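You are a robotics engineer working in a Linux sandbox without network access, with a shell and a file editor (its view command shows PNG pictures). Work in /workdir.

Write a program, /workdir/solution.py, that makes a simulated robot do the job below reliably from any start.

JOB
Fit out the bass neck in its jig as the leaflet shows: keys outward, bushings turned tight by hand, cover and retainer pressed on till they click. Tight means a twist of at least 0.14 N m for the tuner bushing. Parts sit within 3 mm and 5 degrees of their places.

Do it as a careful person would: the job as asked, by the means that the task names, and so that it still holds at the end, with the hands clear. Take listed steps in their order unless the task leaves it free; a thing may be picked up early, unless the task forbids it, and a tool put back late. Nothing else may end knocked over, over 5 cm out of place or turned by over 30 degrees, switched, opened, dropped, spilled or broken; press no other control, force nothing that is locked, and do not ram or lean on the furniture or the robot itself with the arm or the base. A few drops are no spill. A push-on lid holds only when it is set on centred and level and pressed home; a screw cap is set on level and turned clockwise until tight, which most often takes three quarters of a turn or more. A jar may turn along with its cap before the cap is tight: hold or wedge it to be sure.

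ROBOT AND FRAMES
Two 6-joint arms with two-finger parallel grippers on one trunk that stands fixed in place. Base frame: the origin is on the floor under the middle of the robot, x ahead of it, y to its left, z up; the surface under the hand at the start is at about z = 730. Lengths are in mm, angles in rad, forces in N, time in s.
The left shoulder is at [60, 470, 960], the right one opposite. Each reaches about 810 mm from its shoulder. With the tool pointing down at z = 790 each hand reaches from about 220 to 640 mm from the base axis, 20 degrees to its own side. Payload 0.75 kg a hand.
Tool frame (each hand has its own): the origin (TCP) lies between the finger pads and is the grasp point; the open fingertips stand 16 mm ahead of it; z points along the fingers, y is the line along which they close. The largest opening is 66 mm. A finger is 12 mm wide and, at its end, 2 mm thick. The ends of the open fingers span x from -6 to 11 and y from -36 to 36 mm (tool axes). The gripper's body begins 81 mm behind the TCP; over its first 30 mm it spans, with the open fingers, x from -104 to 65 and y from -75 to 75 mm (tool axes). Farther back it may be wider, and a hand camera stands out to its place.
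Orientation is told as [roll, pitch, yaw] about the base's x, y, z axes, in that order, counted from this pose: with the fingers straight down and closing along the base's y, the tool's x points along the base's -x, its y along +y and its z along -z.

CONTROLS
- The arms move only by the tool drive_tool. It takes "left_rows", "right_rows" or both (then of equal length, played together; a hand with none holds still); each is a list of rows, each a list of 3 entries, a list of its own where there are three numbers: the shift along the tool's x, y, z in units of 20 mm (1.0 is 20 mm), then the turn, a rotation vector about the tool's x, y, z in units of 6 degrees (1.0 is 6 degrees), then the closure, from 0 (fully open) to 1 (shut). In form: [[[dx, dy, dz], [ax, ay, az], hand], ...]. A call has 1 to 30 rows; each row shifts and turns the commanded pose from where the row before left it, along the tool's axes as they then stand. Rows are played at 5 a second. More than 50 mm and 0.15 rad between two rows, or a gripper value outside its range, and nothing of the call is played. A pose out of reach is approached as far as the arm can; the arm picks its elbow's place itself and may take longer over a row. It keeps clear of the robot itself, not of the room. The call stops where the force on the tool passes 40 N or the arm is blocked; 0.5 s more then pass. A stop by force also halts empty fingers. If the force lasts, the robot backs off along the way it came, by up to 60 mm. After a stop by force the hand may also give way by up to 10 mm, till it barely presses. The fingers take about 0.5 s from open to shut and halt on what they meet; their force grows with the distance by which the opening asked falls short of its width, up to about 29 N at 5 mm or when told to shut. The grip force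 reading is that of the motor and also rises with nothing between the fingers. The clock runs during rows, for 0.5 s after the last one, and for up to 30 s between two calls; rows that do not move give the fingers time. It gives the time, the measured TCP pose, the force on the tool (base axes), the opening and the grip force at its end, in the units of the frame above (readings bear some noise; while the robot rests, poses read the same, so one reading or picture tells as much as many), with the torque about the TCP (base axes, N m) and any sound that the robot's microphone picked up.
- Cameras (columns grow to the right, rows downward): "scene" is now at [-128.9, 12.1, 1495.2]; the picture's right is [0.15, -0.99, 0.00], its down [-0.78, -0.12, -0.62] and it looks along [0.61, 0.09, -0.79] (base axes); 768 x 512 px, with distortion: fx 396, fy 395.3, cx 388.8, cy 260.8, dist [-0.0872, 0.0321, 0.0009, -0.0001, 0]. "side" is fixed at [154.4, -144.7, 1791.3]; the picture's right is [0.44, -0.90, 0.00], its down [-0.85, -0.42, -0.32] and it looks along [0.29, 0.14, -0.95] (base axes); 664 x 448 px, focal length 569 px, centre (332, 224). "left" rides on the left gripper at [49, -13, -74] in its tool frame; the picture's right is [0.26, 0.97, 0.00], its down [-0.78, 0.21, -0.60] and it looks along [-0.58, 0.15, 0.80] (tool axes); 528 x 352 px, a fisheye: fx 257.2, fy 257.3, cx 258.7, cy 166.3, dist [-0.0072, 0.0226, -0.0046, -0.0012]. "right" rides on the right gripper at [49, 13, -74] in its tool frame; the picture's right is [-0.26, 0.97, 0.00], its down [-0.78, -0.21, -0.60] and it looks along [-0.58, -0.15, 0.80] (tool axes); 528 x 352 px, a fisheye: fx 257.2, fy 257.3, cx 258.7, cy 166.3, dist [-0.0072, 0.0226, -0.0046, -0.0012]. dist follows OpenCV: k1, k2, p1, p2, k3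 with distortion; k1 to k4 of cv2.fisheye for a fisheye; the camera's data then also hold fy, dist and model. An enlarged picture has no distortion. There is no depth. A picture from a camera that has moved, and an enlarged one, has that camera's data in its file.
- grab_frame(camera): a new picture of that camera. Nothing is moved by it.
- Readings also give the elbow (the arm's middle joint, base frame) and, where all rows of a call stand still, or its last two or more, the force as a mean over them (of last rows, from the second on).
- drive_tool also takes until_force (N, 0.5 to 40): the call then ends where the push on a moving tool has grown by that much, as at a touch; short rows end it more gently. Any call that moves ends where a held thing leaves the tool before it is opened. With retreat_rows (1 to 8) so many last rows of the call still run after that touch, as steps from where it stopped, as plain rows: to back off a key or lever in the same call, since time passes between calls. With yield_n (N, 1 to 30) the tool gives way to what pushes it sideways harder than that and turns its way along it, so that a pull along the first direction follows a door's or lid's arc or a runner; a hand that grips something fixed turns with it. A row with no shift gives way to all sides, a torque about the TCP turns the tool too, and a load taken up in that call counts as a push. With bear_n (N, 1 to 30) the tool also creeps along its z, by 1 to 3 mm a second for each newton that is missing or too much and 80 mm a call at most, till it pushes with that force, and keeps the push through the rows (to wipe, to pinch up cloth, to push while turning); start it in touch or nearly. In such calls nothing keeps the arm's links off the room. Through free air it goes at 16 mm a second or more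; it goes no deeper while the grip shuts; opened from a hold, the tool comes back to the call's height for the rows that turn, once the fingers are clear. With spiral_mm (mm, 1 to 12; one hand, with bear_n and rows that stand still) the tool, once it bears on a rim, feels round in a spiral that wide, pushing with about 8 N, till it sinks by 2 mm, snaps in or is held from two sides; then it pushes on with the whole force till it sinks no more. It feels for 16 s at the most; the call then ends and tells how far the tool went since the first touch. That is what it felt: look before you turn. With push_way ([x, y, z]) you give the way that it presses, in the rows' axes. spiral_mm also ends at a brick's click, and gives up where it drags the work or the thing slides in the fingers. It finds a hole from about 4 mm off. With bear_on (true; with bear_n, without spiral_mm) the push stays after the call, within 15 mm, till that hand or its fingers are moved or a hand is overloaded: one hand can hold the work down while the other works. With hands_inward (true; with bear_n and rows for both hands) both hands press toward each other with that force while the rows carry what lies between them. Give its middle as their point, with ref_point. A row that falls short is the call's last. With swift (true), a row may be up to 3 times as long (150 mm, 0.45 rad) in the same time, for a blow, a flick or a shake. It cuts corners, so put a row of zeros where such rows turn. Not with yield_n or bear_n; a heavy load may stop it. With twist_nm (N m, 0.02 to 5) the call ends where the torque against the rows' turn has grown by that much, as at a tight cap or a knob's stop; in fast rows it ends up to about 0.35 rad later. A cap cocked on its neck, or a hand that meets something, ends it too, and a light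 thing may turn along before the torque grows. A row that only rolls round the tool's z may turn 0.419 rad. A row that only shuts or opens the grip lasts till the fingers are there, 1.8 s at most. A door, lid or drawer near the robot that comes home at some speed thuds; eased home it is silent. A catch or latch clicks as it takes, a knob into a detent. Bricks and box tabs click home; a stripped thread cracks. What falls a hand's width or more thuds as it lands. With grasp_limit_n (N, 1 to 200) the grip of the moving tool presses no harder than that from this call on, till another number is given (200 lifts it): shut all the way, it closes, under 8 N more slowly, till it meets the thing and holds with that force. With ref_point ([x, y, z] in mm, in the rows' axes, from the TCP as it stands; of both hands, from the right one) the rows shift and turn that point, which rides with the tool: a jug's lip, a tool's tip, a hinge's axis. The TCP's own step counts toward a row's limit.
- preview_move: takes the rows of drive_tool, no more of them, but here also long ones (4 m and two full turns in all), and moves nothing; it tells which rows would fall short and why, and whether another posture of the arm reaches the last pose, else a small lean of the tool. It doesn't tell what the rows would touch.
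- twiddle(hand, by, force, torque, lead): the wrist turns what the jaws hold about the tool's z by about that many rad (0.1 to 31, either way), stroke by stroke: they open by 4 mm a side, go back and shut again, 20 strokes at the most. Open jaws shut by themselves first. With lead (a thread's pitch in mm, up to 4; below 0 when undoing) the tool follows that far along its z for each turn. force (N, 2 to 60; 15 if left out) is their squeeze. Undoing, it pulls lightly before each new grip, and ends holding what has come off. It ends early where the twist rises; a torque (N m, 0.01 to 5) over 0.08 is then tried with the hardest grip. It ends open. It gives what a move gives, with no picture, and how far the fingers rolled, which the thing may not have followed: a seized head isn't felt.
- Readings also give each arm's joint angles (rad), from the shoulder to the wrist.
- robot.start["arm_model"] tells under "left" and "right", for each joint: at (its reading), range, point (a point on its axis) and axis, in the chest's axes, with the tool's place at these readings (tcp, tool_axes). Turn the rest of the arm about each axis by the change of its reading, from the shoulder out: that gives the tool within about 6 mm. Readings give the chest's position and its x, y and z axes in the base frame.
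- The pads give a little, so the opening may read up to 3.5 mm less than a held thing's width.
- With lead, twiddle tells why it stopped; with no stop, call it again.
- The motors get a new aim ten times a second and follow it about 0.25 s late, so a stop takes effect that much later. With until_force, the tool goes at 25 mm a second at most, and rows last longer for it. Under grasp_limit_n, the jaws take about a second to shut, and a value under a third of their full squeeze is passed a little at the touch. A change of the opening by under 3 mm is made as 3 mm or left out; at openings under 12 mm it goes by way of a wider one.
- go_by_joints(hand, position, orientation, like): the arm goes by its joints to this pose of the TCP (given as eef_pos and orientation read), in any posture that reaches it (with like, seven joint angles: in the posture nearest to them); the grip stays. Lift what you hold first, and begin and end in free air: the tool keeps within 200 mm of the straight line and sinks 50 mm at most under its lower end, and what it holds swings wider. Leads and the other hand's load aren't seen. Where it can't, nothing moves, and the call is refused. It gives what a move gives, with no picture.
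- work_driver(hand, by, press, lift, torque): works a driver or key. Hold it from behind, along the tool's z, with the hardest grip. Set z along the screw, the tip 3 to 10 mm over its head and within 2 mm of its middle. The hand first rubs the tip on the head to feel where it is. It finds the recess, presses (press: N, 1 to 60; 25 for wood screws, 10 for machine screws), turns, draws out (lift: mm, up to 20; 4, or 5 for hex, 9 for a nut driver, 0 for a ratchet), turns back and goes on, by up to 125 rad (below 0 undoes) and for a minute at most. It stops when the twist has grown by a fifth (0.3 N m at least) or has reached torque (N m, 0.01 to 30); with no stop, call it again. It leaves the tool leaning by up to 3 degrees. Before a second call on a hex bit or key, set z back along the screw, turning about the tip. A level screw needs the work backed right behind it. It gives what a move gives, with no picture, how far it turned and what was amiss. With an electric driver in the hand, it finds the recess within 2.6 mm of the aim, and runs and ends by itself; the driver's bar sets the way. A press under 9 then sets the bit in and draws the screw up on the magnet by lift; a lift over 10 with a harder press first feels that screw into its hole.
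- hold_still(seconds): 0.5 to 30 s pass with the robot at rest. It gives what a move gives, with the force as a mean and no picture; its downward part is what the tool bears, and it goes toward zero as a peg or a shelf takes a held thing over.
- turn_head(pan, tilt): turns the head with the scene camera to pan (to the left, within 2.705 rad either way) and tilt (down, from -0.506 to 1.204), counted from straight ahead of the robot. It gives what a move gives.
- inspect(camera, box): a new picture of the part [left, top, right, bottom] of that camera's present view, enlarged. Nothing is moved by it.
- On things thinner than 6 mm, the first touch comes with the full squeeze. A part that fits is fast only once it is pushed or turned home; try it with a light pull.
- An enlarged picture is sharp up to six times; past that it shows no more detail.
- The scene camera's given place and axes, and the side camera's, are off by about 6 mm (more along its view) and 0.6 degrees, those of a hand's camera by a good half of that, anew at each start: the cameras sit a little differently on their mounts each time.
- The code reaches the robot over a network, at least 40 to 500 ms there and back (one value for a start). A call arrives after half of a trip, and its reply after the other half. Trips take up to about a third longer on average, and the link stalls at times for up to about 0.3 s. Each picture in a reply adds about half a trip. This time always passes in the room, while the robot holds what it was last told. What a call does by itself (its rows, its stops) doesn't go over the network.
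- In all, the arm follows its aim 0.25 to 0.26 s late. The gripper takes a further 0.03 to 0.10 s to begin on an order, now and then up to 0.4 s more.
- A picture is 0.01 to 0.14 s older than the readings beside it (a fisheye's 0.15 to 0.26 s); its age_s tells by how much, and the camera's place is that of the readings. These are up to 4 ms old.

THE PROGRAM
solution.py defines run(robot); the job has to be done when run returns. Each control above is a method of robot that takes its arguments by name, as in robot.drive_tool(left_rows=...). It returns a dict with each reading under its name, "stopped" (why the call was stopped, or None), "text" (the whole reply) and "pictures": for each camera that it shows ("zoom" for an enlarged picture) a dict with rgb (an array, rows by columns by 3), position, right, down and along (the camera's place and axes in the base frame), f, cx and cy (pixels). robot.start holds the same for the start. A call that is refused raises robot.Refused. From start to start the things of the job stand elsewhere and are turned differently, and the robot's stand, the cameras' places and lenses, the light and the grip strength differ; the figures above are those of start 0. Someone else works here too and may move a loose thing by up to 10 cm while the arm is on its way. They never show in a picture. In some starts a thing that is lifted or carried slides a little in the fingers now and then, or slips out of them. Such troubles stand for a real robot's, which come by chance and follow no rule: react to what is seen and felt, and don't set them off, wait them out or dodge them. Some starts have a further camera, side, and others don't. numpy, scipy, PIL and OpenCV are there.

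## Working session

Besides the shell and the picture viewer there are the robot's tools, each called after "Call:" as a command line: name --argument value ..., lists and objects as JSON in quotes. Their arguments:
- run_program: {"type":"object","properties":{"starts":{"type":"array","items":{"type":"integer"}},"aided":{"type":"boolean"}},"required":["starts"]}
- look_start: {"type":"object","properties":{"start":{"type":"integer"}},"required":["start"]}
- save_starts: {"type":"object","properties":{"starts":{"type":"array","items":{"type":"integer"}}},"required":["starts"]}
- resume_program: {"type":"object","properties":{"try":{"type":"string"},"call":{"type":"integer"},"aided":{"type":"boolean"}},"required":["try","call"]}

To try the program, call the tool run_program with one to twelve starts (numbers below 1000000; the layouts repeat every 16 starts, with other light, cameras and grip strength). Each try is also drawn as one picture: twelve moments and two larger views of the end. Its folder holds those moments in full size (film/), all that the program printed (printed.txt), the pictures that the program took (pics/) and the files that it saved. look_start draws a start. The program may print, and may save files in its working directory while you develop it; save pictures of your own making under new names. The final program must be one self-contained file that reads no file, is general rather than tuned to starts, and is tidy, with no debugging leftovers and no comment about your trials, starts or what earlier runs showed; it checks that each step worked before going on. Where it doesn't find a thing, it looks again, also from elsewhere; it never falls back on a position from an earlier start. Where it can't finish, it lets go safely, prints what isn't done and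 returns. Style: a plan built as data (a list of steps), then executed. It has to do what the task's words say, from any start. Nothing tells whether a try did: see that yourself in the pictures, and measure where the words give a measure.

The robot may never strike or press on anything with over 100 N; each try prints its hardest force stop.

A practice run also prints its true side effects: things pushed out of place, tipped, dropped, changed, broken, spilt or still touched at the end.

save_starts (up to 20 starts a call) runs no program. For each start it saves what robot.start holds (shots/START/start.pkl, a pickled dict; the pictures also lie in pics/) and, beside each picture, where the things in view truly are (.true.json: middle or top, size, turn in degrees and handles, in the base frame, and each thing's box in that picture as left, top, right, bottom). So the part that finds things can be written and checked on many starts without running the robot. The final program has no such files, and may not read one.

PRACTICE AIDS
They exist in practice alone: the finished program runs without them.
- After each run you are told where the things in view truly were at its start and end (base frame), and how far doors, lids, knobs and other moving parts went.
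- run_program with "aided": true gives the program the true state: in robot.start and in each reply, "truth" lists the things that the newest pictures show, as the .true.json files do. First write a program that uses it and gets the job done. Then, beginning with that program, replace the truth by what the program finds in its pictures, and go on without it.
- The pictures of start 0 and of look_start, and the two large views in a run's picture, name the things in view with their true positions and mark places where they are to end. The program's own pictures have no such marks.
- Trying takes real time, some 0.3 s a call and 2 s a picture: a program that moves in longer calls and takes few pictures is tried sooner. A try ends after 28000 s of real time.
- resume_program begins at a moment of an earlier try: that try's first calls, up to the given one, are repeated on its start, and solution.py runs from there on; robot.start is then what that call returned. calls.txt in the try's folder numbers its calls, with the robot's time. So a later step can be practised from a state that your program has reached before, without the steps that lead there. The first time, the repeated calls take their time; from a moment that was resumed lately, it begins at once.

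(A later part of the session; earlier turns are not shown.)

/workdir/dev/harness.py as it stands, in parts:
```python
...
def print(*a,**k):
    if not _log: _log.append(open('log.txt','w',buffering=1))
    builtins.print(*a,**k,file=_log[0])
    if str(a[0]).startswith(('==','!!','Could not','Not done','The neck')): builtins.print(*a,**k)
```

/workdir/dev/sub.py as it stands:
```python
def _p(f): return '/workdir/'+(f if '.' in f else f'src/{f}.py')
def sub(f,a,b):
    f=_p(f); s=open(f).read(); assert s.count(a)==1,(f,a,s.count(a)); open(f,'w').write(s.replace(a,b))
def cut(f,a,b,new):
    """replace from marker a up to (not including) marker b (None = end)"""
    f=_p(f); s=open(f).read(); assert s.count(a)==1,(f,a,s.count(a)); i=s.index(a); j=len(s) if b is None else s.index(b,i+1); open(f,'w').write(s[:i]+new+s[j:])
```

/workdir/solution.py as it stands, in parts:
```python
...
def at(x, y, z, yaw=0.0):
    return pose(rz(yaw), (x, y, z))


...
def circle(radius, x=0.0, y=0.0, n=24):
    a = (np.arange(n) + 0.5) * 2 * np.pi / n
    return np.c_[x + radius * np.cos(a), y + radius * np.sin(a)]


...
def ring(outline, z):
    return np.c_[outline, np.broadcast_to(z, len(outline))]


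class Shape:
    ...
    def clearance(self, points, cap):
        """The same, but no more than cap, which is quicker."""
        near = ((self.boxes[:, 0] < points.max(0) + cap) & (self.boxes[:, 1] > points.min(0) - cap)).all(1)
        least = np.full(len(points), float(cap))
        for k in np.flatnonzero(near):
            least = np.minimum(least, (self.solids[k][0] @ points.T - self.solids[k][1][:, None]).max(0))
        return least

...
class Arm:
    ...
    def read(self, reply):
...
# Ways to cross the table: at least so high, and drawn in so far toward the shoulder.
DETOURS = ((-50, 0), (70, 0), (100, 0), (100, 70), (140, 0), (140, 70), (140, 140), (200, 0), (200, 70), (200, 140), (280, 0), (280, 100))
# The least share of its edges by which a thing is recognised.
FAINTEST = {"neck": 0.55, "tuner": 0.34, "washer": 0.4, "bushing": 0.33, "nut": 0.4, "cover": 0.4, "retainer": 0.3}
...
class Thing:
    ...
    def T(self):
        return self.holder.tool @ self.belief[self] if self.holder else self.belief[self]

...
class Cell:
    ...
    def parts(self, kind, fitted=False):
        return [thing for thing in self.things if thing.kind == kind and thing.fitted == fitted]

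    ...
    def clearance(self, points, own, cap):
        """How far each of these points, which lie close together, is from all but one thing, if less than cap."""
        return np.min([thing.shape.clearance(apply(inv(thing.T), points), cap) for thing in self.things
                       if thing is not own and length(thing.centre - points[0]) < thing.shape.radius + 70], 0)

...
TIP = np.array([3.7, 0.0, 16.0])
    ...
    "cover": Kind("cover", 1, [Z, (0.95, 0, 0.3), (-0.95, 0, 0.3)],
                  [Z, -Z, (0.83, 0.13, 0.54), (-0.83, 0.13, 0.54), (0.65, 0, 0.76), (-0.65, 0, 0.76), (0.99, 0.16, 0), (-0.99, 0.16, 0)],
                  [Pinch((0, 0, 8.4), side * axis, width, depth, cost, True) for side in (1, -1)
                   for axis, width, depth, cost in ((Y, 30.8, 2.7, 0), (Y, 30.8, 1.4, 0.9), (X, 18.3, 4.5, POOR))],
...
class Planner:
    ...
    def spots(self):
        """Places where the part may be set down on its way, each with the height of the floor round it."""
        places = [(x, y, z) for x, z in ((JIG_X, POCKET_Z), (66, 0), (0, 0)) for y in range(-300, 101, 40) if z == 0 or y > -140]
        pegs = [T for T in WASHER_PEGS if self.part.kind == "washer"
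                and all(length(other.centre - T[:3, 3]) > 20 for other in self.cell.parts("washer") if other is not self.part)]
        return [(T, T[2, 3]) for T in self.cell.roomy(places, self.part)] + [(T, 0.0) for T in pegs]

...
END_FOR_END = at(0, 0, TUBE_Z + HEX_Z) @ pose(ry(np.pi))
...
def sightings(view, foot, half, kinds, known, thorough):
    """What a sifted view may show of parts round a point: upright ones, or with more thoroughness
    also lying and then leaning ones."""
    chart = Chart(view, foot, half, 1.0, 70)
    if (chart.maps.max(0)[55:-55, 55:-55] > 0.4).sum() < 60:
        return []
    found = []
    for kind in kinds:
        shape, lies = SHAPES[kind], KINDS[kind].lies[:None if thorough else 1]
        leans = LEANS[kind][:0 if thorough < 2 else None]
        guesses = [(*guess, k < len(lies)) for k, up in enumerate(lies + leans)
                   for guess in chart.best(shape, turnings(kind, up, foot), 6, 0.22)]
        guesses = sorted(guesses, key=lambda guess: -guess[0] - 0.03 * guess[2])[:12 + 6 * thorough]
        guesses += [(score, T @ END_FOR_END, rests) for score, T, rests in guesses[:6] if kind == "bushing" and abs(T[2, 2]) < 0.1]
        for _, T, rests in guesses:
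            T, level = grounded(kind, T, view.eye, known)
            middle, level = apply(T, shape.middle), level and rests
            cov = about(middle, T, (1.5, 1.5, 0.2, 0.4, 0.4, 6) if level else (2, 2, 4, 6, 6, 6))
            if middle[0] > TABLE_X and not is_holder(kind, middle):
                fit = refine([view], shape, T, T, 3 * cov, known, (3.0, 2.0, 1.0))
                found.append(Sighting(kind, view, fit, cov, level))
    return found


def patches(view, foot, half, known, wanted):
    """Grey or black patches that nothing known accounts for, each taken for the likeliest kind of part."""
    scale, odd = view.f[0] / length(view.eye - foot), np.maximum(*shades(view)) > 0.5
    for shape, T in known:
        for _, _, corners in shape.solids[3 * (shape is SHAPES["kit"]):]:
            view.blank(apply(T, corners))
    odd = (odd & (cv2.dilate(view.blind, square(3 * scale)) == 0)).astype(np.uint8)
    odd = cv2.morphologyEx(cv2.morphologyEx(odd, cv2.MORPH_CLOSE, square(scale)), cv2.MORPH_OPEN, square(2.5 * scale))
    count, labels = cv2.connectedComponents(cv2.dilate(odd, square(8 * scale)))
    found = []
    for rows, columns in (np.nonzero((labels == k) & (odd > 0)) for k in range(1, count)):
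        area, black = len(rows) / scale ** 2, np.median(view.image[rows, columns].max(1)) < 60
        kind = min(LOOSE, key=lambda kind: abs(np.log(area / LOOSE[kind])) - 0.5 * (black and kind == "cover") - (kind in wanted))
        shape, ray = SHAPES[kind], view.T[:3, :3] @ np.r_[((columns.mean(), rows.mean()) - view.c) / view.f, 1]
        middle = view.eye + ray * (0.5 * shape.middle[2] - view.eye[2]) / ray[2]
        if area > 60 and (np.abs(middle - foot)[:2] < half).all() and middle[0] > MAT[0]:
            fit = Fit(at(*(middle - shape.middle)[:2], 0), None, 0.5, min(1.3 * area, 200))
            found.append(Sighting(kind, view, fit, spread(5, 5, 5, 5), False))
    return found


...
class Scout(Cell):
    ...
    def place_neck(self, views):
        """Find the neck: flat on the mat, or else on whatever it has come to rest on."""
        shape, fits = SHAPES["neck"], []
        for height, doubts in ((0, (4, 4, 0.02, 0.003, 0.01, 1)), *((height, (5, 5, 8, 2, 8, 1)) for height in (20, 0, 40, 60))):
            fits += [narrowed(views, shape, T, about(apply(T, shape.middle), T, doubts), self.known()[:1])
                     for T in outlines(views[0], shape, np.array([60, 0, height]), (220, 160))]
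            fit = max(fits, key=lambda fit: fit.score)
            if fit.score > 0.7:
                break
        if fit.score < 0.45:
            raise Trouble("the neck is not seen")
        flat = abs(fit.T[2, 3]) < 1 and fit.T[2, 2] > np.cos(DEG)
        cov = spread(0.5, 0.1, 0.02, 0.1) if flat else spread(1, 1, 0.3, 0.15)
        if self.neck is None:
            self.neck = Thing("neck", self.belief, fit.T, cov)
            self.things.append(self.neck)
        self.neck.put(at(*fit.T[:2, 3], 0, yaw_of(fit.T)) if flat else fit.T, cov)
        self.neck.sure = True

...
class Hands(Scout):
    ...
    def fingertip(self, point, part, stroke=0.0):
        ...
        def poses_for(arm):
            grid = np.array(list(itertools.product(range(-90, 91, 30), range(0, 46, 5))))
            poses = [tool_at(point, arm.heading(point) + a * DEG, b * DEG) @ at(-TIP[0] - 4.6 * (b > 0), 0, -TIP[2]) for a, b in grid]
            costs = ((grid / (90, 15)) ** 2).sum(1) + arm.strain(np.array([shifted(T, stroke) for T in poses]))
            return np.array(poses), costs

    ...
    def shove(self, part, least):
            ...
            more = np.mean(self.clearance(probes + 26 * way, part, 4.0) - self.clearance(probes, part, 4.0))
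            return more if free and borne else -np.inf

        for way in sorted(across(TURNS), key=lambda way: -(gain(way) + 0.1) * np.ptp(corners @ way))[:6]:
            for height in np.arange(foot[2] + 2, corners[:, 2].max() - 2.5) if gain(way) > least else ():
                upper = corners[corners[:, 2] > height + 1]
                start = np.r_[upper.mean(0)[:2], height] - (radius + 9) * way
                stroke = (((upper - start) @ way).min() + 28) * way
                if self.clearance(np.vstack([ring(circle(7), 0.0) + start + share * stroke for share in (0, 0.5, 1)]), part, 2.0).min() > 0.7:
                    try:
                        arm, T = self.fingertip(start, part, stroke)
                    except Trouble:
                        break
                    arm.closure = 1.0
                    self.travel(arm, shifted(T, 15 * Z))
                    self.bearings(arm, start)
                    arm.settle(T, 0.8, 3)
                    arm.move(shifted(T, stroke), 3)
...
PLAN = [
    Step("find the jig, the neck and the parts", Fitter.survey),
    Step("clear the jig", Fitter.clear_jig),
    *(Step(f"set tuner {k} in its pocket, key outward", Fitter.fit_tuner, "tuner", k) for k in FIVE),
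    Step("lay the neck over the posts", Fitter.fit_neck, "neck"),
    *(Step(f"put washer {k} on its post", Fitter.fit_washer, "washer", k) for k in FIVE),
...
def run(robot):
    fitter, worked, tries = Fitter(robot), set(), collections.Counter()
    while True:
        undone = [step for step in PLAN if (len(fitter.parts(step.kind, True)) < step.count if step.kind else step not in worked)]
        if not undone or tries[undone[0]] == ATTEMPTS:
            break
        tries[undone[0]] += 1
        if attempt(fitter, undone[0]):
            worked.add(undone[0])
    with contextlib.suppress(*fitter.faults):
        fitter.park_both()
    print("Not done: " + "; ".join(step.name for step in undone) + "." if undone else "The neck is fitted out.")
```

```bash
cd /workdir; python3 - <<'E'
exec(open('/workdir/dev/sub.py').read())
sub('h_cell','(140, 0), (140, 70), (140, 140), (200, 0),','(140, 0), (140, 70), (140, 140),\n           (200, 0),')
sub('i_plan','(0.65, 0, 0.76), (-0.65, 0, 0.76), (0.99, 0.16, 0),','(0.65, 0, 0.76), (-0.65, 0, 0.76),\n                   (0.99, 0.16, 0),')
sub('i_plan',' for y in range(-300, 101, 40) if z == 0 or y > -140]','\n                  for y in range(-300, 101, 40) if z == 0 or y > -140]')
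sub('j_survey','''        guesses += [(score, T @ END_FOR_END, rests) for score, T, rests in guesses[:6] if kind == "bushing" and abs(T[2, 2]) < 0.1]
''','''        if kind == "bushing":
            guesses += [(score, T @ END_FOR_END, rests) for score, T, rests in guesses[:6] if abs(T[2, 2]) < 0.1]
''')
sub('j_survey',' - 0.5 * (black and kind == "cover") - (kind in wanted))','\n                   - 0.5 * (black and kind == "cover") - (kind in wanted))')
sub('j_survey','''        for height, doubts in ((0, (4, 4, 0.02, 0.003, 0.01, 1)), *((height, (5, 5, 8, 2, 8, 1)) for height in (20, 0, 40, 60))):
''','''        perched = [(height, (5, 5, 8, 2, 8, 1)) for height in (20, 0, 40, 60)]
        for height, doubts in [(0, (4, 4, 0.02, 0.003, 0.01, 1)), *perched]:
''')
sub('k_hands',' @ at(-TIP[0] - 4.6 * (b > 0), 0, -TIP[2]) for a, b in grid]',' @ at(-TIP[0] - 4.6 * (b > 0), 0, -TIP[2])\n                     for a, b in grid]')
sub('k_hands','''                if self.clearance(np.vstack([ring(circle(7), 0.0) + start + share * stroke for share in (0, 0.5, 1)]), part, 2.0).min() > 0.7:
''','''                swept = np.vstack([ring(circle(7), 0.0) + start + share * stroke for share in (0, 0.5, 1)])
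                if self.clearance(swept, part, 2.0).min() > 0.7:
''')
sub('n_run','''        undone = [step for step in PLAN if (len(fitter.parts(step.kind, True)) < step.count if step.kind else step not in worked)]
''','''        undone = [step for step in PLAN
                  if (len(fitter.parts(step.kind, True)) < step.count if step.kind else step not in worked)]
''')
E
dev/final; python3 -c "
import runpy; g=runpy.run_path('/workdir/solution.py'); print(len(g['PLAN']))"; cp -r src backup/src_064; cp solution.py backup/solution_064.py; grep -n "open(\|pickle\|import os" solution.py
```

```text
22
```

Call:
run_program --starts '[513,514,515,516,517,519,520,522,523,524,526,528]'

```text
start 513: the program ran to its end; ended at 2320 s after 902 calls; force stops 0; side effects: none; picture: runs/064_start513/film.png
truly, at the start (base frame, mm): bass neck middle [294.0, -5.0, 753.0], turned -90.0 degrees; bass tuner middle [574.0, 339.0, 766.0], turned -36.0 degrees; tuner washer middle [366.0, 225.0, 749.0], turned -90.0 degrees; bass tuner middle [596.0, 223.0, 766.0], turned -116.0 degrees; tuner washer middle [366.0, 169.0, 749.0], turned -90.0 degrees; bass tuner middle [621.0, 137.0, 766.0], turned -9.0 degrees; tuner washer middle [366.0, 113.0, 749.0], turned -90.0 degrees; bass tuner middle [540.0, 104.0, 766.0], turned -90.0 degrees; tuner washer middle [366.0, 57.0, 749.0], turned -90.0 degrees; bass tuner middle [634.0, 60.0, 766.0], turned -80.0 degrees; tuner washer middle [366.0, 1.0, 749.0], turned -90.0 degrees; bone nut middle [302.0, -416.0, 744.0], turned 88.0 degrees; tuner bushing middle [370.0, -412.0, 748.0], turned 178.0 degrees; tuner bushing middle [390.0, -492.0, 748.0], turned -4.0 degrees; tuner bushing middle [445.0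, -384.0, 748.0], turned 170.0 degrees; tuner bushing middle [465.0, -479.0, 748.0], turned -123.0 degrees
truly, at the end (base frame, mm): bass neck middle [440.0, -5.0, 780.0], turned -90.0 degrees; bass tuner middle [394.0, -236.0, 778.0], turned 87.0 degrees; tuner washer middle [416.0, -243.0, 783.0], turned -151.0 degrees; bass tuner middle [394.0, -288.0, 778.0], turned 88.0 degrees; tuner washer middle [416.0, -295.0, 783.0], turned 178.0 degrees; bass tuner middle [483.0, -213.0, 778.0], turned -91.0 degrees; tuner washer middle [462.0, -309.0, 783.0], turned 179.0 degrees; bass tuner middle [483.0, -317.0, 778.0], turned -91.0 degrees; tuner washer middle [462.0, -258.0, 783.0], turned -155.0 degrees; bass tuner middle [483.0, -265.0, 778.0], turned -91.0 degrees; tuner washer middle [462.0, -205.0, 783.0], turned -122.0 degrees; bone nut middle [440.0, -128.0, 793.0], turned -91.0 degrees; tuner bushing middle [416.0, -243.0, 782.0], turned 141.0 degrees; tuner bushing middle [462.0, -206.0, 782.0], turned -27.0 degrees; tuner bushing middle [462.0, -310.0, 782.0], turned 146.0 degrees; tuner bushing middle [462.0, -258.0, 782.0], turned -144.0 degrees
The neck is fitted out.

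start 514: the program ran to its end; ended at 2517 s after 940 calls; force stops 0; side effects: none; picture: runs/064_start514/film.png
truly, at the start (base frame, mm): bass neck middle [294.0, -5.0, 753.0], turned -90.0 degrees; bass tuner middle [555.0, 316.0, 766.0], turned 117.0 degrees; tuner washer middle [366.0, 225.0, 749.0], turned -90.0 degrees; bass tuner middle [540.0, 228.0, 766.0], turned -90.0 degrees; tuner washer middle [366.0, 169.0, 749.0], turned -90.0 degrees; bass tuner middle [540.0, 166.0, 766.0], turned -90.0 degrees; tuner washer middle [366.0, 113.0, 749.0], turned -90.0 degrees; bass tuner middle [612.0, 147.0, 766.0], turned 3.0 degrees; tuner washer middle [366.0, 57.0, 749.0], turned -90.0 degrees; bass tuner middle [550.0, 71.0, 766.0], turned -91.0 degrees; tuner washer middle [366.0, 1.0, 749.0], turned -90.0 degrees; bone nut middle [386.0, -421.0, 744.0], turned -161.0 degrees; tuner bushing middle [349.0, -410.0, 748.0], turned 87.0 degrees; tuner bushing middle [379.0, -485.0, 748.0], turned 176.0 degrees; tuner bushing middle [423.0, -400.0, 748.0], turned 93.0 degrees; tuner bushing middle [479.0, -460.0, 748.0], turned 45.0 degrees
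truly, at the end (base frame, mm): bass neck middle [439.0, -5.0, 780.0], turned -90.0 degrees; bass tuner middle [394.0, -236.0, 778.0], turned 87.0 degrees; tuner washer middle [416.0, -296.0, 783.0], turned 35.0 degrees; bass tuner middle [394.0, -288.0, 778.0], turned 87.0 degrees; tuner washer middle [416.0, -244.0, 783.0], turned 163.0 degrees; bass tuner middle [483.0, -317.0, 778.0], turned -91.0 degrees; tuner washer middle [462.0, -310.0, 783.0], turned -60.0 degrees; bass tuner middle [483.0, -213.0, 778.0], turned -91.0 degrees; tuner washer middle [462.0, -258.0, 783.0], turned -76.0 degrees; bass tuner middle [483.0, -265.0, 778.0], turned -92.0 degrees; tuner washer middle [462.0, -206.0, 783.0], turned -122.0 degrees; bone nut middle [438.0, -128.0, 793.0], turned 90.0 degrees; tuner bushing middle [415.0, -296.0, 782.0], turned 34.0 degrees; tuner bushing middle [462.0, -206.0, 782.0], turned 149.0 degrees; tuner bushing middle [415.0, -244.0, 782.0], turned 48.0 degrees; tuner bushing middle [462.0, -258.0, 782.0], turned 51.0 degrees
The neck is fitted out.

start 515: the program ran to its end; ended at 2215 s after 900 calls; force stops 0; side effects: none; picture: runs/064_start515/film.png
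truly, at the start (base frame, mm): bass neck middle [294.0, 145.0, 753.0], turned -90.0 degrees; bass tuner middle [530.0, 496.0, 768.0], turned 172.0 degrees; tuner washer middle [366.0, 375.0, 749.0], turned -90.0 degrees; bass tuner middle [540.0, 378.0, 766.0], turned -90.0 degrees; tuner washer middle [366.0, 319.0, 749.0], turned -90.0 degrees; bass tuner middle [615.0, 473.0, 766.0], turned 24.0 degrees; tuner washer middle [366.0, 263.0, 749.0], turned -90.0 degrees; bass tuner middle [540.0, 254.0, 766.0], turned -90.0 degrees; tuner washer middle [366.0, 207.0, 749.0], turned -90.0 degrees; bass tuner middle [620.0, 291.0, 766.0], turned 9.0 degrees; tuner washer middle [366.0, 151.0, 749.0], turned -90.0 degrees; bone nut middle [376.0, -229.0, 744.0], turned -114.0 degrees; tuner bushing middle [364.0, -181.0, 748.0], turned -142.0 degrees; tuner bushing middle [434.0, -342.0, 748.0], turned -132.0 degrees; tuner bushing middle [453.0, -273.0, 748.0], turned -109.0 degrees; tuner bushing middle [481.0, -330.0, 748.0], turned 78.0 degrees
truly, at the end (base frame, mm): bass neck middle [440.0, 145.0, 780.0], turned -90.0 degrees; bass tuner middle [396.0, -137.0, 778.0], turned 88.0 degrees; tuner washer middle [462.0, -160.0, 783.0], turned -48.0 degrees; bass tuner middle [396.0, -85.0, 778.0], turned 88.0 degrees; tuner washer middle [417.0, -145.0, 783.0], turned 140.0 degrees; bass tuner middle [484.0, -166.0, 778.0], turned -90.0 degrees; tuner washer middle [463.0, -107.0, 783.0], turned 146.0 degrees; bass tuner middle [485.0, -63.0, 778.0], turned -92.0 degrees; tuner washer middle [417.0, -93.0, 783.0], turned 169.0 degrees; bass tuner middle [484.0, -114.0, 778.0], turned -91.0 degrees; tuner washer middle [463.0, -55.0, 783.0], turned 173.0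 degrees; bone nut middle [439.0, 22.0, 793.0], turned 90.0 degrees; tuner bushing middle [463.0, -159.0, 782.0], turned 176.0 degrees; tuner bushing middle [464.0, -55.0, 782.0], turned 65.0 degrees; tuner bushing middle [417.0, -93.0, 782.0], turned -119.0 degrees; tuner bushing middle [463.0, -107.0, 782.0], turned 36.0 degrees
The neck is fitted out.

start 516: the program ran to its end; ended at 3241 s after 1435 calls; force stops 0; side effects: none; picture: runs/064_start516/film.png
truly, at the start (base frame, mm): bass neck middle [444.0, 95.0, 753.0], turned -90.0 degrees; bass tuner middle [690.0, 390.0, 766.0], turned -90.0 degrees; tuner washer middle [516.0, 325.0, 749.0], turned -90.0 degrees; bass tuner middle [690.0, 328.0, 766.0], turned -90.0 degrees; tuner washer middle [516.0, 269.0, 749.0], turned -90.0 degrees; bass tuner middle [690.0, 266.0, 766.0], turned -90.0 degrees; tuner washer middle [516.0, 213.0, 749.0], turned -90.0 degrees; bass tuner middle [708.0, 141.0, 766.0], turned 133.0 degrees; tuner washer middle [516.0, 157.0, 749.0], turned -90.0 degrees; bass tuner middle [775.0, 313.0, 766.0], turned -152.0 degrees; tuner washer middle [516.0, 101.0, 749.0], turned -90.0 degrees; bone nut middle [412.0, -385.0, 744.0], turned 50.0 degrees; tuner bushing middle [552.0, -262.0, 748.0], turned 85.0 degrees; tuner bushing middle [575.0, -360.0, 748.0], turned 145.0 degrees; tuner bushing middle [597.0, -297.0, 748.0], turned -90.0 degrees; tuner bushing middle [639.0, -313.0, 748.0], turned 105.0 degrees
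truly, at the end (base frame, mm): bass neck middle [589.0, 95.0, 780.0], turned -90.0 degrees; bass tuner middle [634.0, -112.0, 778.0], turned -90.0 degrees; tuner washer middle [613.0, -105.0, 783.0], turned -80.0 degrees; bass tuner middle [634.0, -164.0, 778.0], turned -90.0 degrees; tuner washer middle [613.0, -157.0, 783.0], turned 178.0 degrees; bass tuner middle [634.0, -216.0, 778.0], turned -90.0 degrees; tuner washer middle [613.0, -209.0, 783.0], turned -180.0 degrees; bass tuner middle [546.0, -188.0, 778.0], turned 88.0 degrees; tuner washer middle [567.0, -144.0, 783.0], turned -115.0 degrees; bass tuner middle [546.0, -135.0, 778.0], turned 87.0 degrees; tuner washer middle [567.0, -195.0, 783.0], turned -159.0 degrees; bone nut middle [589.0, -28.0, 793.0], turned -90.0 degrees; tuner bushing middle [567.0, -195.0, 782.0], turned 22.0 degrees; tuner bushing middle [613.0, -105.0, 782.0], turned 167.0 degrees; tuner bushing middle [567.0, -143.0, 782.0], turned -146.0 degrees; tuner bushing middle [613.0, -209.0, 782.0], turned 27.0 degrees
Could not put washer 2 on its post: stopped in row 3 (right hand): the held thing left the tool; the commanded pose is now the measured one.
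Could not put washer 3 on its post: stopped in row 2 (right hand): the held thing left the tool; the commanded pose is now the measured one.
Could not put washer 3 on its post: stopped in row 1 (right hand): the held thing left the tool; the commanded pose is now the measured one.
Could not put washer 3 on its post: stopped in row 1 (right hand): the held thing left the tool; the commanded pose is now the measured one.
Could not put washer 3 on its post: stopped in row 3 (right hand): the held thing left the tool; the commanded pose is now the measured one.
Could not put washer 3 on its post: the fingers did not close on the washer.
Could not put washer 3 on its post: the fingers did not close on the washer.
Could not put washer 3 on its post: stopped in row 6 (right hand): the held thing left the tool; the commanded pose is now the measured one.
Could not put washer 5 on its post: stopped in row 3 (right hand): the held thing left the tool; the commanded pose is now the measured one.
Could not turn bushing 1 tight: a bushing does not pass its washer.
The neck is fitted out.

start 517: the program ran to its end; ended at 2408 s after 991 calls; force stops 0; side effects: none; picture: runs/064_start517/film.png
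truly, at the start (base frame, mm): bass neck middle [344.0, 45.0, 753.0], turned -90.0 degrees; bass tuner middle [626.0, 381.0, 766.0], turned 45.0 degrees; tuner washer middle [416.0, 275.0, 749.0], turned -90.0 degrees; bass tuner middle [590.0, 278.0, 766.0], turned -90.0 degrees; tuner washer middle [416.0, 219.0, 749.0], turned -90.0 degrees; bass tuner middle [590.0, 216.0, 766.0], turned -90.0 degrees; tuner washer middle [416.0, 163.0, 749.0], turned -90.0 degrees; bass tuner middle [590.0, 154.0, 766.0], turned -90.0 degrees; tuner washer middle [416.0, 107.0, 749.0], turned -90.0 degrees; bass tuner middle [590.0, 92.0, 766.0], turned -90.0 degrees; tuner washer middle [416.0, 51.0, 749.0], turned -90.0 degrees; bone nut middle [358.0, -315.0, 744.0], turned 92.0 degrees; tuner bushing middle [405.0, -327.0, 748.0], turned -4.0 degrees; tuner bushing middle [453.0, -403.0, 748.0], turned -90.0 degrees; tuner bushing middle [504.0, -376.0, 748.0], turned 120.0 degrees; tuner bushing middle [541.0, -403.0, 748.0], turned -90.0 degrees
truly, at the end (base frame, mm): bass neck middle [490.0, 45.0, 780.0], turned -90.0 degrees; bass tuner middle [445.0, -185.0, 778.0], turned 87.0 degrees; tuner washer middle [513.0, -155.0, 783.0], turned 150.0 degrees; bass tuner middle [534.0, -163.0, 778.0], turned -91.0 degrees; tuner washer middle [467.0, -193.0, 783.0], turned -92.0 degrees; bass tuner middle [445.0, -238.0, 778.0], turned 87.0 degrees; tuner washer middle [467.0, -246.0, 783.0], turned -108.0 degrees; bass tuner middle [534.0, -215.0, 778.0], turned -91.0 degrees; tuner washer middle [513.0, -207.0, 783.0], turned -152.0 degrees; bass tuner middle [534.0, -267.0, 778.0], turned -90.0 degrees; tuner washer middle [513.0, -260.0, 783.0], turned -76.0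 degrees; bone nut middle [490.0, -78.0, 793.0], turned -90.0 degrees; tuner bushing middle [466.0, -246.0, 782.0], turned -22.0 degrees; tuner bushing middle [513.0, -207.0, 782.0], turned -156.0 degrees; tuner bushing middle [513.0, -260.0, 782.0], turned 114.0 degrees; tuner bushing middle [513.0, -155.0, 782.0], turned -139.0 degrees
The neck is fitted out.

start 519: the program ran to its end; ended at 2872 s after 1182 calls; force stops 0; side effects: none; picture: runs/064_start519/film.png
truly, at the start (base frame, mm): bass neck middle [394.0, 46.0, 753.0], turned -90.0 degrees; bass tuner middle [634.0, 376.0, 766.0], turned 178.0 degrees; tuner washer middle [466.0, 275.0, 749.0], turned -90.0 degrees; bass tuner middle [640.0, 278.0, 766.0], turned -90.0 degrees; tuner washer middle [466.0, 219.0, 749.0], turned -90.0 degrees; bass tuner middle [640.0, 216.0, 766.0], turned -90.0 degrees; tuner washer middle [466.0, 163.0, 749.0], turned -90.0 degrees; bass tuner middle [740.0, 193.0, 766.0], turned -58.0 degrees; tuner washer middle [466.0, 107.0, 749.0], turned -90.0 degrees; bass tuner middle [640.0, 92.0, 766.0], turned -90.0 degrees; tuner washer middle [466.0, 51.0, 749.0], turned -90.0 degrees; bone nut middle [595.0, -348.0, 744.0], turned -35.0 degrees; tuner bushing middle [438.0, -354.0, 748.0], turned -122.0 degrees; tuner bushing middle [472.0, -453.0, 738.0], turned 162.0 degrees; tuner bushing middle [552.0, -366.0, 748.0], turned -104.0 degrees; tuner bushing middle [579.0, -496.0, 738.0], turned -15.0 degrees
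truly, at the end (base frame, mm): bass neck middle [540.0, 46.0, 780.0], turned -90.0 degrees; bass tuner middle [496.0, -185.0, 778.0], turned 88.0 degrees; tuner washer middle [564.0, -155.0, 783.0], turned -85.0 degrees; bass tuner middle [496.0, -238.0, 778.0], turned 90.0 degrees; tuner washer middle [564.0, -206.0, 783.0], turned -119.0 degrees; bass tuner middle [585.0, -214.0, 778.0], turned -93.0 degrees; tuner washer middle [563.0, -259.0, 783.0], turned -76.0 degrees; bass tuner middle [585.0, -163.0, 778.0], turned -93.0 degrees; tuner washer middle [517.0, -193.0, 783.0], turned -165.0 degrees; bass tuner middle [585.0, -265.0, 778.0], turned -90.0 degrees; tuner washer middle [517.0, -245.0, 783.0], turned -175.0 degrees; bone nut middle [541.0, -77.0, 793.0], turned -90.0 degrees; tuner bushing middle [563.0, -259.0, 782.0], turned -126.0 degrees; tuner bushing middle [564.0, -206.0, 782.0], turned -147.0 degrees; tuner bushing middle [518.0, -245.0, 782.0], turned -132.0 degrees; tuner bushing middle [564.0, -155.0, 782.0], turned 144.0 degrees
Could not turn bushing 5 tight: a bushing does not pass its washer.
Could not turn bushing 5 tight: a bushing does not pass its washer.
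The neck is fitted out.

start 520: the program ran to its end; ended at 2601 s after 1152 calls; force stops 0; side effects: none; picture: runs/064_start520/film.png
truly, at the start (base frame, mm): bass neck middle [344.0, 195.0, 753.0], turned -90.0 degrees; bass tuner middle [643.0, 551.0, 764.0], turned -123.0 degrees; tuner washer middle [416.0, 425.0, 749.0], turned -90.0 degrees; bass tuner middle [590.0, 428.0, 766.0], turned -90.0 degrees; tuner washer middle [416.0, 369.0, 749.0], turned -90.0 degrees; bass tuner middle [647.0, 375.0, 766.0], turned 88.0 degrees; tuner washer middle [416.0, 313.0, 749.0], turned -90.0 degrees; bass tuner middle [590.0, 304.0, 766.0], turned -90.0 degrees; tuner washer middle [416.0, 257.0, 749.0], turned -90.0 degrees; bass tuner middle [677.0, 234.0, 766.0], turned -80.0 degrees; tuner washer middle [416.0, 201.0, 749.0], turned -90.0 degrees; bone nut middle [354.0, -303.0, 734.0], turned 92.0 degrees; tuner bushing middle [404.0, -165.0, 748.0], turned -136.0 degrees; tuner bushing middle [418.0, -330.0, 738.0], turned 15.0 degrees; tuner bushing middle [478.0, -189.0, 748.0], turned 51.0 degrees; tuner bushing middle [514.0, -265.0, 748.0], turned 175.0 degrees
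truly, at the end (base frame, mm): bass neck middle [489.0, 195.0, 780.0], turned -90.0 degrees; bass tuner middle [445.0, -87.0, 778.0], turned 87.0 degrees; tuner washer middle [513.0, -109.0, 783.0], turned 119.0 degrees; bass tuner middle [535.0, -116.0, 778.0], turned -91.0 degrees; tuner washer middle [467.0, -95.0, 783.0], turned 160.0 degrees; bass tuner middle [445.0, -35.0, 778.0], turned 88.0 degrees; tuner washer middle [512.0, -57.0, 783.0], turned 158.0 degrees; bass tuner middle [534.0, -64.0, 778.0], turned -90.0 degrees; tuner washer middle [513.0, -5.0, 783.0], turned -174.0 degrees; bass tuner middle [534.0, -12.0, 778.0], turned -90.0 degrees; tuner washer middle [467.0, -43.0, 783.0], turned -167.0 degrees; bone nut middle [489.0, 72.0, 793.0], turned -90.0 degrees; tuner bushing middle [513.0, -109.0, 782.0], turned 90.0 degrees; tuner bushing middle [513.0, -5.0, 782.0], turned 40.0 degrees; tuner bushing middle [466.0, -95.0, 782.0], turned -30.0 degrees; tuner bushing middle [513.0, -57.0, 782.0], turned 141.0 degrees
Could not set the nut in its slot: a nut is not where it was seen.
Could not set the nut in its slot: the nut does not sit right.
Could not set the nut in its slot: something is in the way of the nut.
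The neck is fitted out.

start 522: the program ran to its end; ended at 2325 s after 973 calls; force stops 0; side effects: none; picture: runs/064_start522/film.png
truly, at the start (base frame, mm): bass neck middle [294.0, 95.0, 753.0], turned -90.0 degrees; bass tuner middle [546.0, 362.0, 766.0], turned 173.0 degrees; tuner washer middle [366.0, 325.0, 749.0], turned -90.0 degrees; bass tuner middle [622.0, 368.0, 766.0], turned 3.0 degrees; tuner washer middle [366.0, 269.0, 749.0], turned -90.0 degrees; bass tuner middle [540.0, 266.0, 766.0], turned -90.0 degrees; tuner washer middle [366.0, 213.0, 749.0], turned -90.0 degrees; bass tuner middle [540.0, 204.0, 766.0], turned -90.0 degrees; tuner washer middle [366.0, 157.0, 749.0], turned -90.0 degrees; bass tuner middle [626.0, 178.0, 766.0], turned 173.0 degrees; tuner washer middle [366.0, 101.0, 749.0], turned -90.0 degrees; bone nut middle [366.0, -164.0, 744.0], turned 14.0 degrees; tuner bushing middle [385.0, -323.0, 748.0], turned -72.0 degrees; tuner bushing middle [415.0, -405.0, 738.0], turned 21.0 degrees; tuner bushing middle [445.0, -332.0, 748.0], turned -158.0 degrees; tuner bushing middle [485.0, -402.0, 738.0], turned -1.0 degrees
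truly, at the end (base frame, mm): bass neck middle [441.0, 95.0, 780.0], turned -90.0 degrees; bass tuner middle [395.0, -136.0, 778.0], turned 87.0 degrees; tuner washer middle [463.0, -158.0, 783.0], turned 50.0 degrees; bass tuner middle [484.0, -165.0, 778.0], turned -92.0 degrees; tuner washer middle [416.0, -196.0, 783.0], turned -156.0 degrees; bass tuner middle [484.0, -113.0, 778.0], turned -91.0 degrees; tuner washer middle [417.0, -143.0, 783.0], turned 67.0 degrees; bass tuner middle [484.0, -217.0, 778.0], turned -90.0 degrees; tuner washer middle [462.0, -106.0, 783.0], turned -139.0 degrees; bass tuner middle [395.0, -188.0, 778.0], turned 87.0 degrees; tuner washer middle [462.0, -209.0, 783.0], turned -171.0 degrees; bone nut middle [440.0, -28.0, 793.0], turned 90.0 degrees; tuner bushing middle [462.0, -210.0, 782.0], turned -141.0 degrees; tuner bushing middle [463.0, -106.0, 782.0], turned 43.0 degrees; tuner bushing middle [416.0, -144.0, 782.0], turned 155.0 degrees; tuner bushing middle [463.0, -157.0, 782.0], turned -2.0 degrees
Could not press the retainer on: the retainer is not seen where it was put.
The neck is fitted out.

start 523: the program ran to its end; ended at 2175 s after 922 calls; force stops 0; side effects: none; picture: runs/064_start523/film.png
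truly, at the start (base frame, mm): bass neck middle [294.0, 145.0, 753.0], turned -90.0 degrees; bass tuner middle [557.0, 470.0, 766.0], turned -3.0 degrees; tuner washer middle [366.0, 375.0, 749.0], turned -90.0 degrees; bass tuner middle [540.0, 378.0, 766.0], turned -90.0 degrees; tuner washer middle [366.0, 319.0, 749.0], turned -90.0 degrees; bass tuner middle [634.0, 376.0, 766.0], turned -38.0 degrees; tuner washer middle [366.0, 263.0, 749.0], turned -90.0 degrees; bass tuner middle [540.0, 254.0, 766.0], turned -90.0 degrees; tuner washer middle [366.0, 207.0, 749.0], turned -90.0 degrees; bass tuner middle [628.0, 269.0, 766.0], turned -66.0 degrees; tuner washer middle [366.0, 151.0, 749.0], turned -90.0 degrees; bone nut middle [236.0, -287.0, 744.0], turned -123.0 degrees; tuner bushing middle [335.0, -232.0, 748.0], turned 17.0 degrees; tuner bushing middle [403.0, -303.0, 748.0], turned -90.0 degrees; tuner bushing middle [447.0, -247.0, 748.0], turned -90.0 degrees; tuner bushing middle [500.0, -297.0, 748.0], turned -36.0 degrees
truly, at the end (base frame, mm): bass neck middle [439.0, 145.0, 780.0], turned -90.0 degrees; bass tuner middle [395.0, -137.0, 778.0], turned 87.0 degrees; tuner washer middle [384.0, -61.0, 745.0], turned 0.0 degrees; bass tuner middle [395.0, -85.0, 778.0], turned 87.0 degrees; tuner washer middle [417.0, -145.0, 783.0], turned 158.0 degrees; bass tuner middle [484.0, -114.0, 778.0], turned -90.0 degrees; tuner washer middle [463.0, -159.0, 783.0], turned 72.0 degrees; bass tuner middle [485.0, -63.0, 778.0], turned -92.0 degrees; tuner washer middle [417.0, -93.0, 783.0], turned 115.0 degrees; bass tuner middle [485.0, -167.0, 778.0], turned -92.0 degrees; tuner washer middle [463.0, -55.0, 783.0], turned 177.0 degrees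; bone nut middle [439.0, 22.0, 793.0], turned 90.0 degrees; tuner bushing middle [463.0, -159.0, 782.0], turned -2.0 degrees; tuner bushing middle [463.0, -55.0, 782.0], turned 118.0 degrees; tuner bushing middle [417.0, -145.0, 782.0], turned -143.0 degrees; tuner bushing middle [463.0, -108.0, 780.0], turned 77.0 degrees
Could not put washer 5 on its post: stopped in row 10 (right hand): the held thing left the tool; the commanded pose is now the measured one.
The neck is fitted out.

start 524: the program ran to its end; ended at 3285 s after 1330 calls; force stops 0; side effects: none; picture: runs/064_start524/film.png
truly, at the start (base frame, mm): bass neck middle [444.0, 46.0, 753.0], turned -90.0 degrees; bass tuner middle [739.0, 384.0, 766.0], turned -2.0 degrees; tuner washer middle [516.0, 275.0, 749.0], turned -90.0 degrees; bass tuner middle [778.0, 258.0, 766.0], turned -18.0 degrees; tuner washer middle [516.0, 219.0, 749.0], turned -90.0 degrees; bass tuner middle [688.0, 261.0, 766.0], turned 157.0 degrees; tuner washer middle [516.0, 163.0, 749.0], turned -90.0 degrees; bass tuner middle [690.0, 154.0, 766.0], turned -90.0 degrees; tuner washer middle [516.0, 107.0, 749.0], turned -90.0 degrees; bass tuner middle [690.0, 92.0, 766.0], turned -90.0 degrees; tuner washer middle [516.0, 51.0, 749.0], turned -90.0 degrees; bone nut middle [421.0, -376.0, 744.0], turned 90.0 degrees; tuner bushing middle [475.0, -333.0, 748.0], turned 141.0 degrees; tuner bushing middle [581.0, -410.0, 748.0], turned -86.0 degrees; tuner bushing middle [597.0, -347.0, 748.0], turned -90.0 degrees; tuner bushing middle [641.0, -403.0, 748.0], turned -90.0 degrees
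truly, at the end (base frame, mm): bass neck middle [589.0, 45.0, 780.0], turned -90.0 degrees; bass tuner middle [545.0, -185.0, 778.0], turned 87.0 degrees; tuner washer middle [613.0, -155.0, 783.0], turned -156.0 degrees; bass tuner middle [634.0, -162.0, 778.0], turned -91.0 degrees; tuner washer middle [613.0, -207.0, 783.0], turned -25.0 degrees; bass tuner middle [545.0, -237.0, 778.0], turned 87.0 degrees; tuner washer middle [613.0, -259.0, 783.0], turned -161.0 degrees; bass tuner middle [634.0, -214.0, 778.0], turned -90.0 degrees; tuner washer middle [566.0, -193.0, 783.0], turned 132.0 degrees; bass tuner middle [634.0, -266.0, 778.0], turned -92.0 degrees; tuner washer middle [566.0, -245.0, 783.0], turned -150.0 degrees; bone nut middle [590.0, -77.0, 793.0], turned -90.0 degrees; tuner bushing middle [613.0, -259.0, 782.0], turned 25.0 degrees; tuner bushing middle [613.0, -155.0, 782.0], turned -80.0 degrees; tuner bushing middle [567.0, -193.0, 782.0], turned -144.0 degrees; tuner bushing middle [613.0, -207.0, 782.0], turned -153.0 degrees
Could not put washer 3 on its post: stopped in row 4 (right hand): the held thing left the tool; the commanded pose is now the measured one.
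Could not put washer 5 on its post: the fingers did not close on the washer.
Could not put washer 5 on its post: stopped in row 4 (right hand): the held thing left the tool; the commanded pose is now the measured one.
Could not put washer 5 on its post: stopped in row 4 (right hand): the held thing left the tool; the commanded pose is now the measured one.
Could not put washer 5 on its post: the washer sticks on its post.
Could not put washer 5 on its post: the fingers did not close on the washer.
Could not put washer 5 on its post: stopped in row 4 (right hand): the held thing left the tool; the commanded pose is now the measured one.
Could not put washer 5 on its post: the fingers did not close on the washer.
Could not put washer 5 on its post: stopped in row 5 (right hand): the held thing left the tool; the commanded pose is now the measured one.
Could not put washer 5 on its post: the fingers did not close on the washer.
The neck is fitted out.

start 526: the program ran to its end; ended at 3124 s after 1370 calls; force stops 0; side effects: none; picture: runs/064_start526/film.png
truly, at the start (base frame, mm): bass neck middle [344.0, 195.0, 753.0], turned -90.0 degrees; bass tuner middle [590.0, 490.0, 766.0], turned -90.0 degrees; tuner washer middle [416.0, 425.0, 749.0], turned -90.0 degrees; bass tuner middle [590.0, 428.0, 766.0], turned -90.0 degrees; tuner washer middle [416.0, 369.0, 749.0], turned -90.0 degrees; bass tuner middle [679.0, 437.0, 766.0], turned -130.0 degrees; tuner washer middle [416.0, 313.0, 749.0], turned -90.0 degrees; bass tuner middle [675.0, 343.0, 766.0], turned -57.0 degrees; tuner washer middle [416.0, 257.0, 749.0], turned -90.0 degrees; bass tuner middle [590.0, 242.0, 766.0], turned -90.0 degrees; tuner washer middle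 [416.0, 201.0, 749.0], turned -90.0 degrees; bone nut middle [271.0, -191.0, 734.0], turned 169.0 degrees; tuner bushing middle [388.0, -209.0, 748.0], turned -43.0 degrees; tuner bushing middle [446.0, -291.0, 748.0], turned -173.0 degrees; tuner bushing middle [497.0, -197.0, 748.0], turned -90.0 degrees; tuner bushing middle [543.0, -304.0, 738.0], turned -105.0 degrees
truly, at the end (base frame, mm): bass neck middle [490.0, 196.0, 780.0], turned -90.0 degrees; bass tuner middle [447.0, -87.0, 778.0], turned 88.0 degrees; tuner washer middle [514.0, -108.0, 783.0], turned 179.0 degrees; bass tuner middle [446.0, -35.0, 778.0], turned 87.0 degrees; tuner washer middle [468.0, -95.0, 783.0], turned 167.0 degrees; bass tuner middle [536.0, -116.0, 778.0], turned -93.0 degrees; tuner washer middle [514.0, -57.0, 783.0], turned 154.0 degrees; bass tuner middle [535.0, -63.0, 778.0], turned -90.0 degrees; tuner washer middle [514.0, -4.0, 783.0], turned 164.0 degrees; bass tuner middle [535.0, -11.0, 778.0], turned -91.0 degrees; tuner washer middle [468.0, -42.0, 783.0], turned 155.0 degrees; bone nut middle [491.0, 73.0, 793.0], turned -90.0 degrees; tuner bushing middle [468.0, -43.0, 782.0], turned 9.0 degrees; tuner bushing middle [514.0, -57.0, 782.0], turned -102.0 degrees; tuner bushing middle [515.0, -108.0, 782.0], turned -146.0 degrees; tuner bushing middle [514.0, -4.0, 782.0], turned -167.0 degrees
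Could not turn bushing 2 tight: a bushing does not pass its washer.
Could not turn bushing 2 tight: a bushing does not pass its washer.
Could not turn bushing 2 tight: a bushing does not pass its washer.
Could not turn bushing 2 tight: a bushing does not pass its washer.
The neck is fitted out.

start 528: the program ran to its end; ended at 2426 s after 1055 calls; force stops 0; side effects: none; picture: runs/064_start528/film.png
truly, at the start (base frame, mm): bass neck middle [394.0, 95.0, 753.0], turned -90.0 degrees; bass tuner middle [655.0, 357.0, 766.0], turned 12.0 degrees; tuner washer middle [466.0, 325.0, 749.0], turned -90.0 degrees; bass tuner middle [715.0, 378.0, 766.0], turned 179.0 degrees; tuner washer middle [466.0, 269.0, 749.0], turned -90.0 degrees; bass tuner middle [640.0, 266.0, 766.0], turned -90.0 degrees; tuner washer middle [466.0, 213.0, 749.0], turned -90.0 degrees; bass tuner middle [640.0, 204.0, 766.0], turned -90.0 degrees; tuner washer middle [466.0, 157.0, 749.0], turned -90.0 degrees; bass tuner middle [734.0, 161.0, 766.0], turned -28.0 degrees; tuner washer middle [466.0, 101.0, 749.0], turned -90.0 degrees; bone nut middle [413.0, -348.0, 744.0], turned -146.0 degrees; tuner bushing middle [484.0, -267.0, 748.0], turned 60.0 degrees; tuner bushing middle [523.0, -368.0, 748.0], turned -17.0 degrees; tuner bushing middle [578.0, -268.0, 748.0], turned 41.0 degrees; tuner bushing middle [605.0, -406.0, 738.0], turned -160.0 degrees
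truly, at the end (base frame, mm): bass neck middle [540.0, 95.0, 780.0], turned -90.0 degrees; bass tuner middle [496.0, -187.0, 778.0], turned 88.0 degrees; tuner washer middle [563.0, -105.0, 783.0], turned -177.0 degrees; bass tuner middle [496.0, -135.0, 778.0], turned 87.0 degrees; tuner washer middle [563.0, -157.0, 783.0], turned 179.0 degrees; bass tuner middle [585.0, -113.0, 778.0], turned -92.0 degrees; tuner washer middle [517.0, -143.0, 783.0], turned -175.0 degrees; bass tuner middle [585.0, -165.0, 778.0], turned -92.0 degrees; tuner washer middle [564.0, -209.0, 783.0], turned 179.0 degrees; bass tuner middle [585.0, -217.0, 778.0], turned -91.0 degrees; tuner washer middle [517.0, -195.0, 783.0], turned -171.0 degrees; bone nut middle [539.0, -28.0, 793.0], turned -90.0 degrees; tuner bushing middle [517.0, -143.0, 782.0], turned 35.0 degrees; tuner bushing middle [564.0, -157.0, 782.0], turned -29.0 degrees; tuner bushing middle [517.0, -195.0, 782.0], turned -26.0 degrees; tuner bushing middle [563.0, -105.0, 782.0], turned 178.0 degrees
The neck is fitted out.
```

```bash
cd /workdir; ls runs/064_start523; ls runs/064_start523/pics | wc -l;  ls runs/064_start523/pics | head -5; head -c 1500 runs/064_start523/calls.txt; echo; grep -n "left the tool" runs/064_start5*/calls.txt | cut -c1-200
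```

```text
calls.txt
film
film.png
pics
printed.txt
solution.py
502
000_left.json
000_left.png
000_right.json
000_right.png
000_scene.json
1 2.3 s go_by_joints
2 5.0 s go_by_joints
3 6.2 s turn_head
4 6.3 s grab_frame
5 9.3 s inspect
6 9.4 s inspect
7 9.6 s inspect
8 9.7 s inspect
9 9.8 s inspect
10 9.9 s inspect
11 10.0 s inspect
12 10.1 s inspect
13 10.2 s inspect
14 10.4 s inspect
15 10.5 s inspect
16 10.6 s inspect
17 10.7 s inspect
18 10.8 s inspect
19 10.9 s inspect
20 11.1 s inspect
21 11.2 s inspect
22 11.3 s inspect
23 11.4 s inspect
24 11.5 s inspect
25 11.6 s inspect
26 11.7 s inspect
27 11.8 s inspect
28 12.0 s inspect
29 37.7 s drive_tool
30 37.7 s inspect
31 40.6 s drive_tool
32 40.7 s grab_frame
33 47.0 s drive_tool
34 47.0 s grab_frame
35 51.2 s drive_tool
36 51.2 s inspect
37 54.1 s drive_tool
38 54.2 s inspect
39 60.0 s drive_tool
40 60.1 s inspect
41 62.9 s drive_tool
42 62.9 s inspect
43 69.6 s drive_tool
44 69.6 s inspect
45 71.0 s drive_tool
46 71.1 s inspect
47 76.3 s drive_tool
48 77.1 s go_by_joints
49 81.0 s drive_tool
50 81.0 s grab_frame
51 87.0 s drive_tool
52 87.1 s grab_frame
53 91.1 s drive_tool
54 91.2 s inspect
55 94.0 s drive_tool
56 94.0 s inspect
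57 99.8 s drive_tool
58 99.9 s inspect
59 103.0 s drive_tool
60 103.0 s inspect
61 109.1 s drive_tool
62 109.1 s inspect
63 113.8 s drive_tool
64 114.6 s go_by_joints
65 118.0 s drive_tool
66 118.1 s inspect
67 127.1 s drive_tool
68 127.2 s inspect
69 130.6 s drive_tool
70 132.3 s drive_tool
71 134.1 s drive_tool
72 134.2 s inspect
73 137.2 s drive_tool
74 139.0 s drive_tool
75 141.0 s drive_tool
76 141.1 s inspect
77 146.4 s drive_t
```

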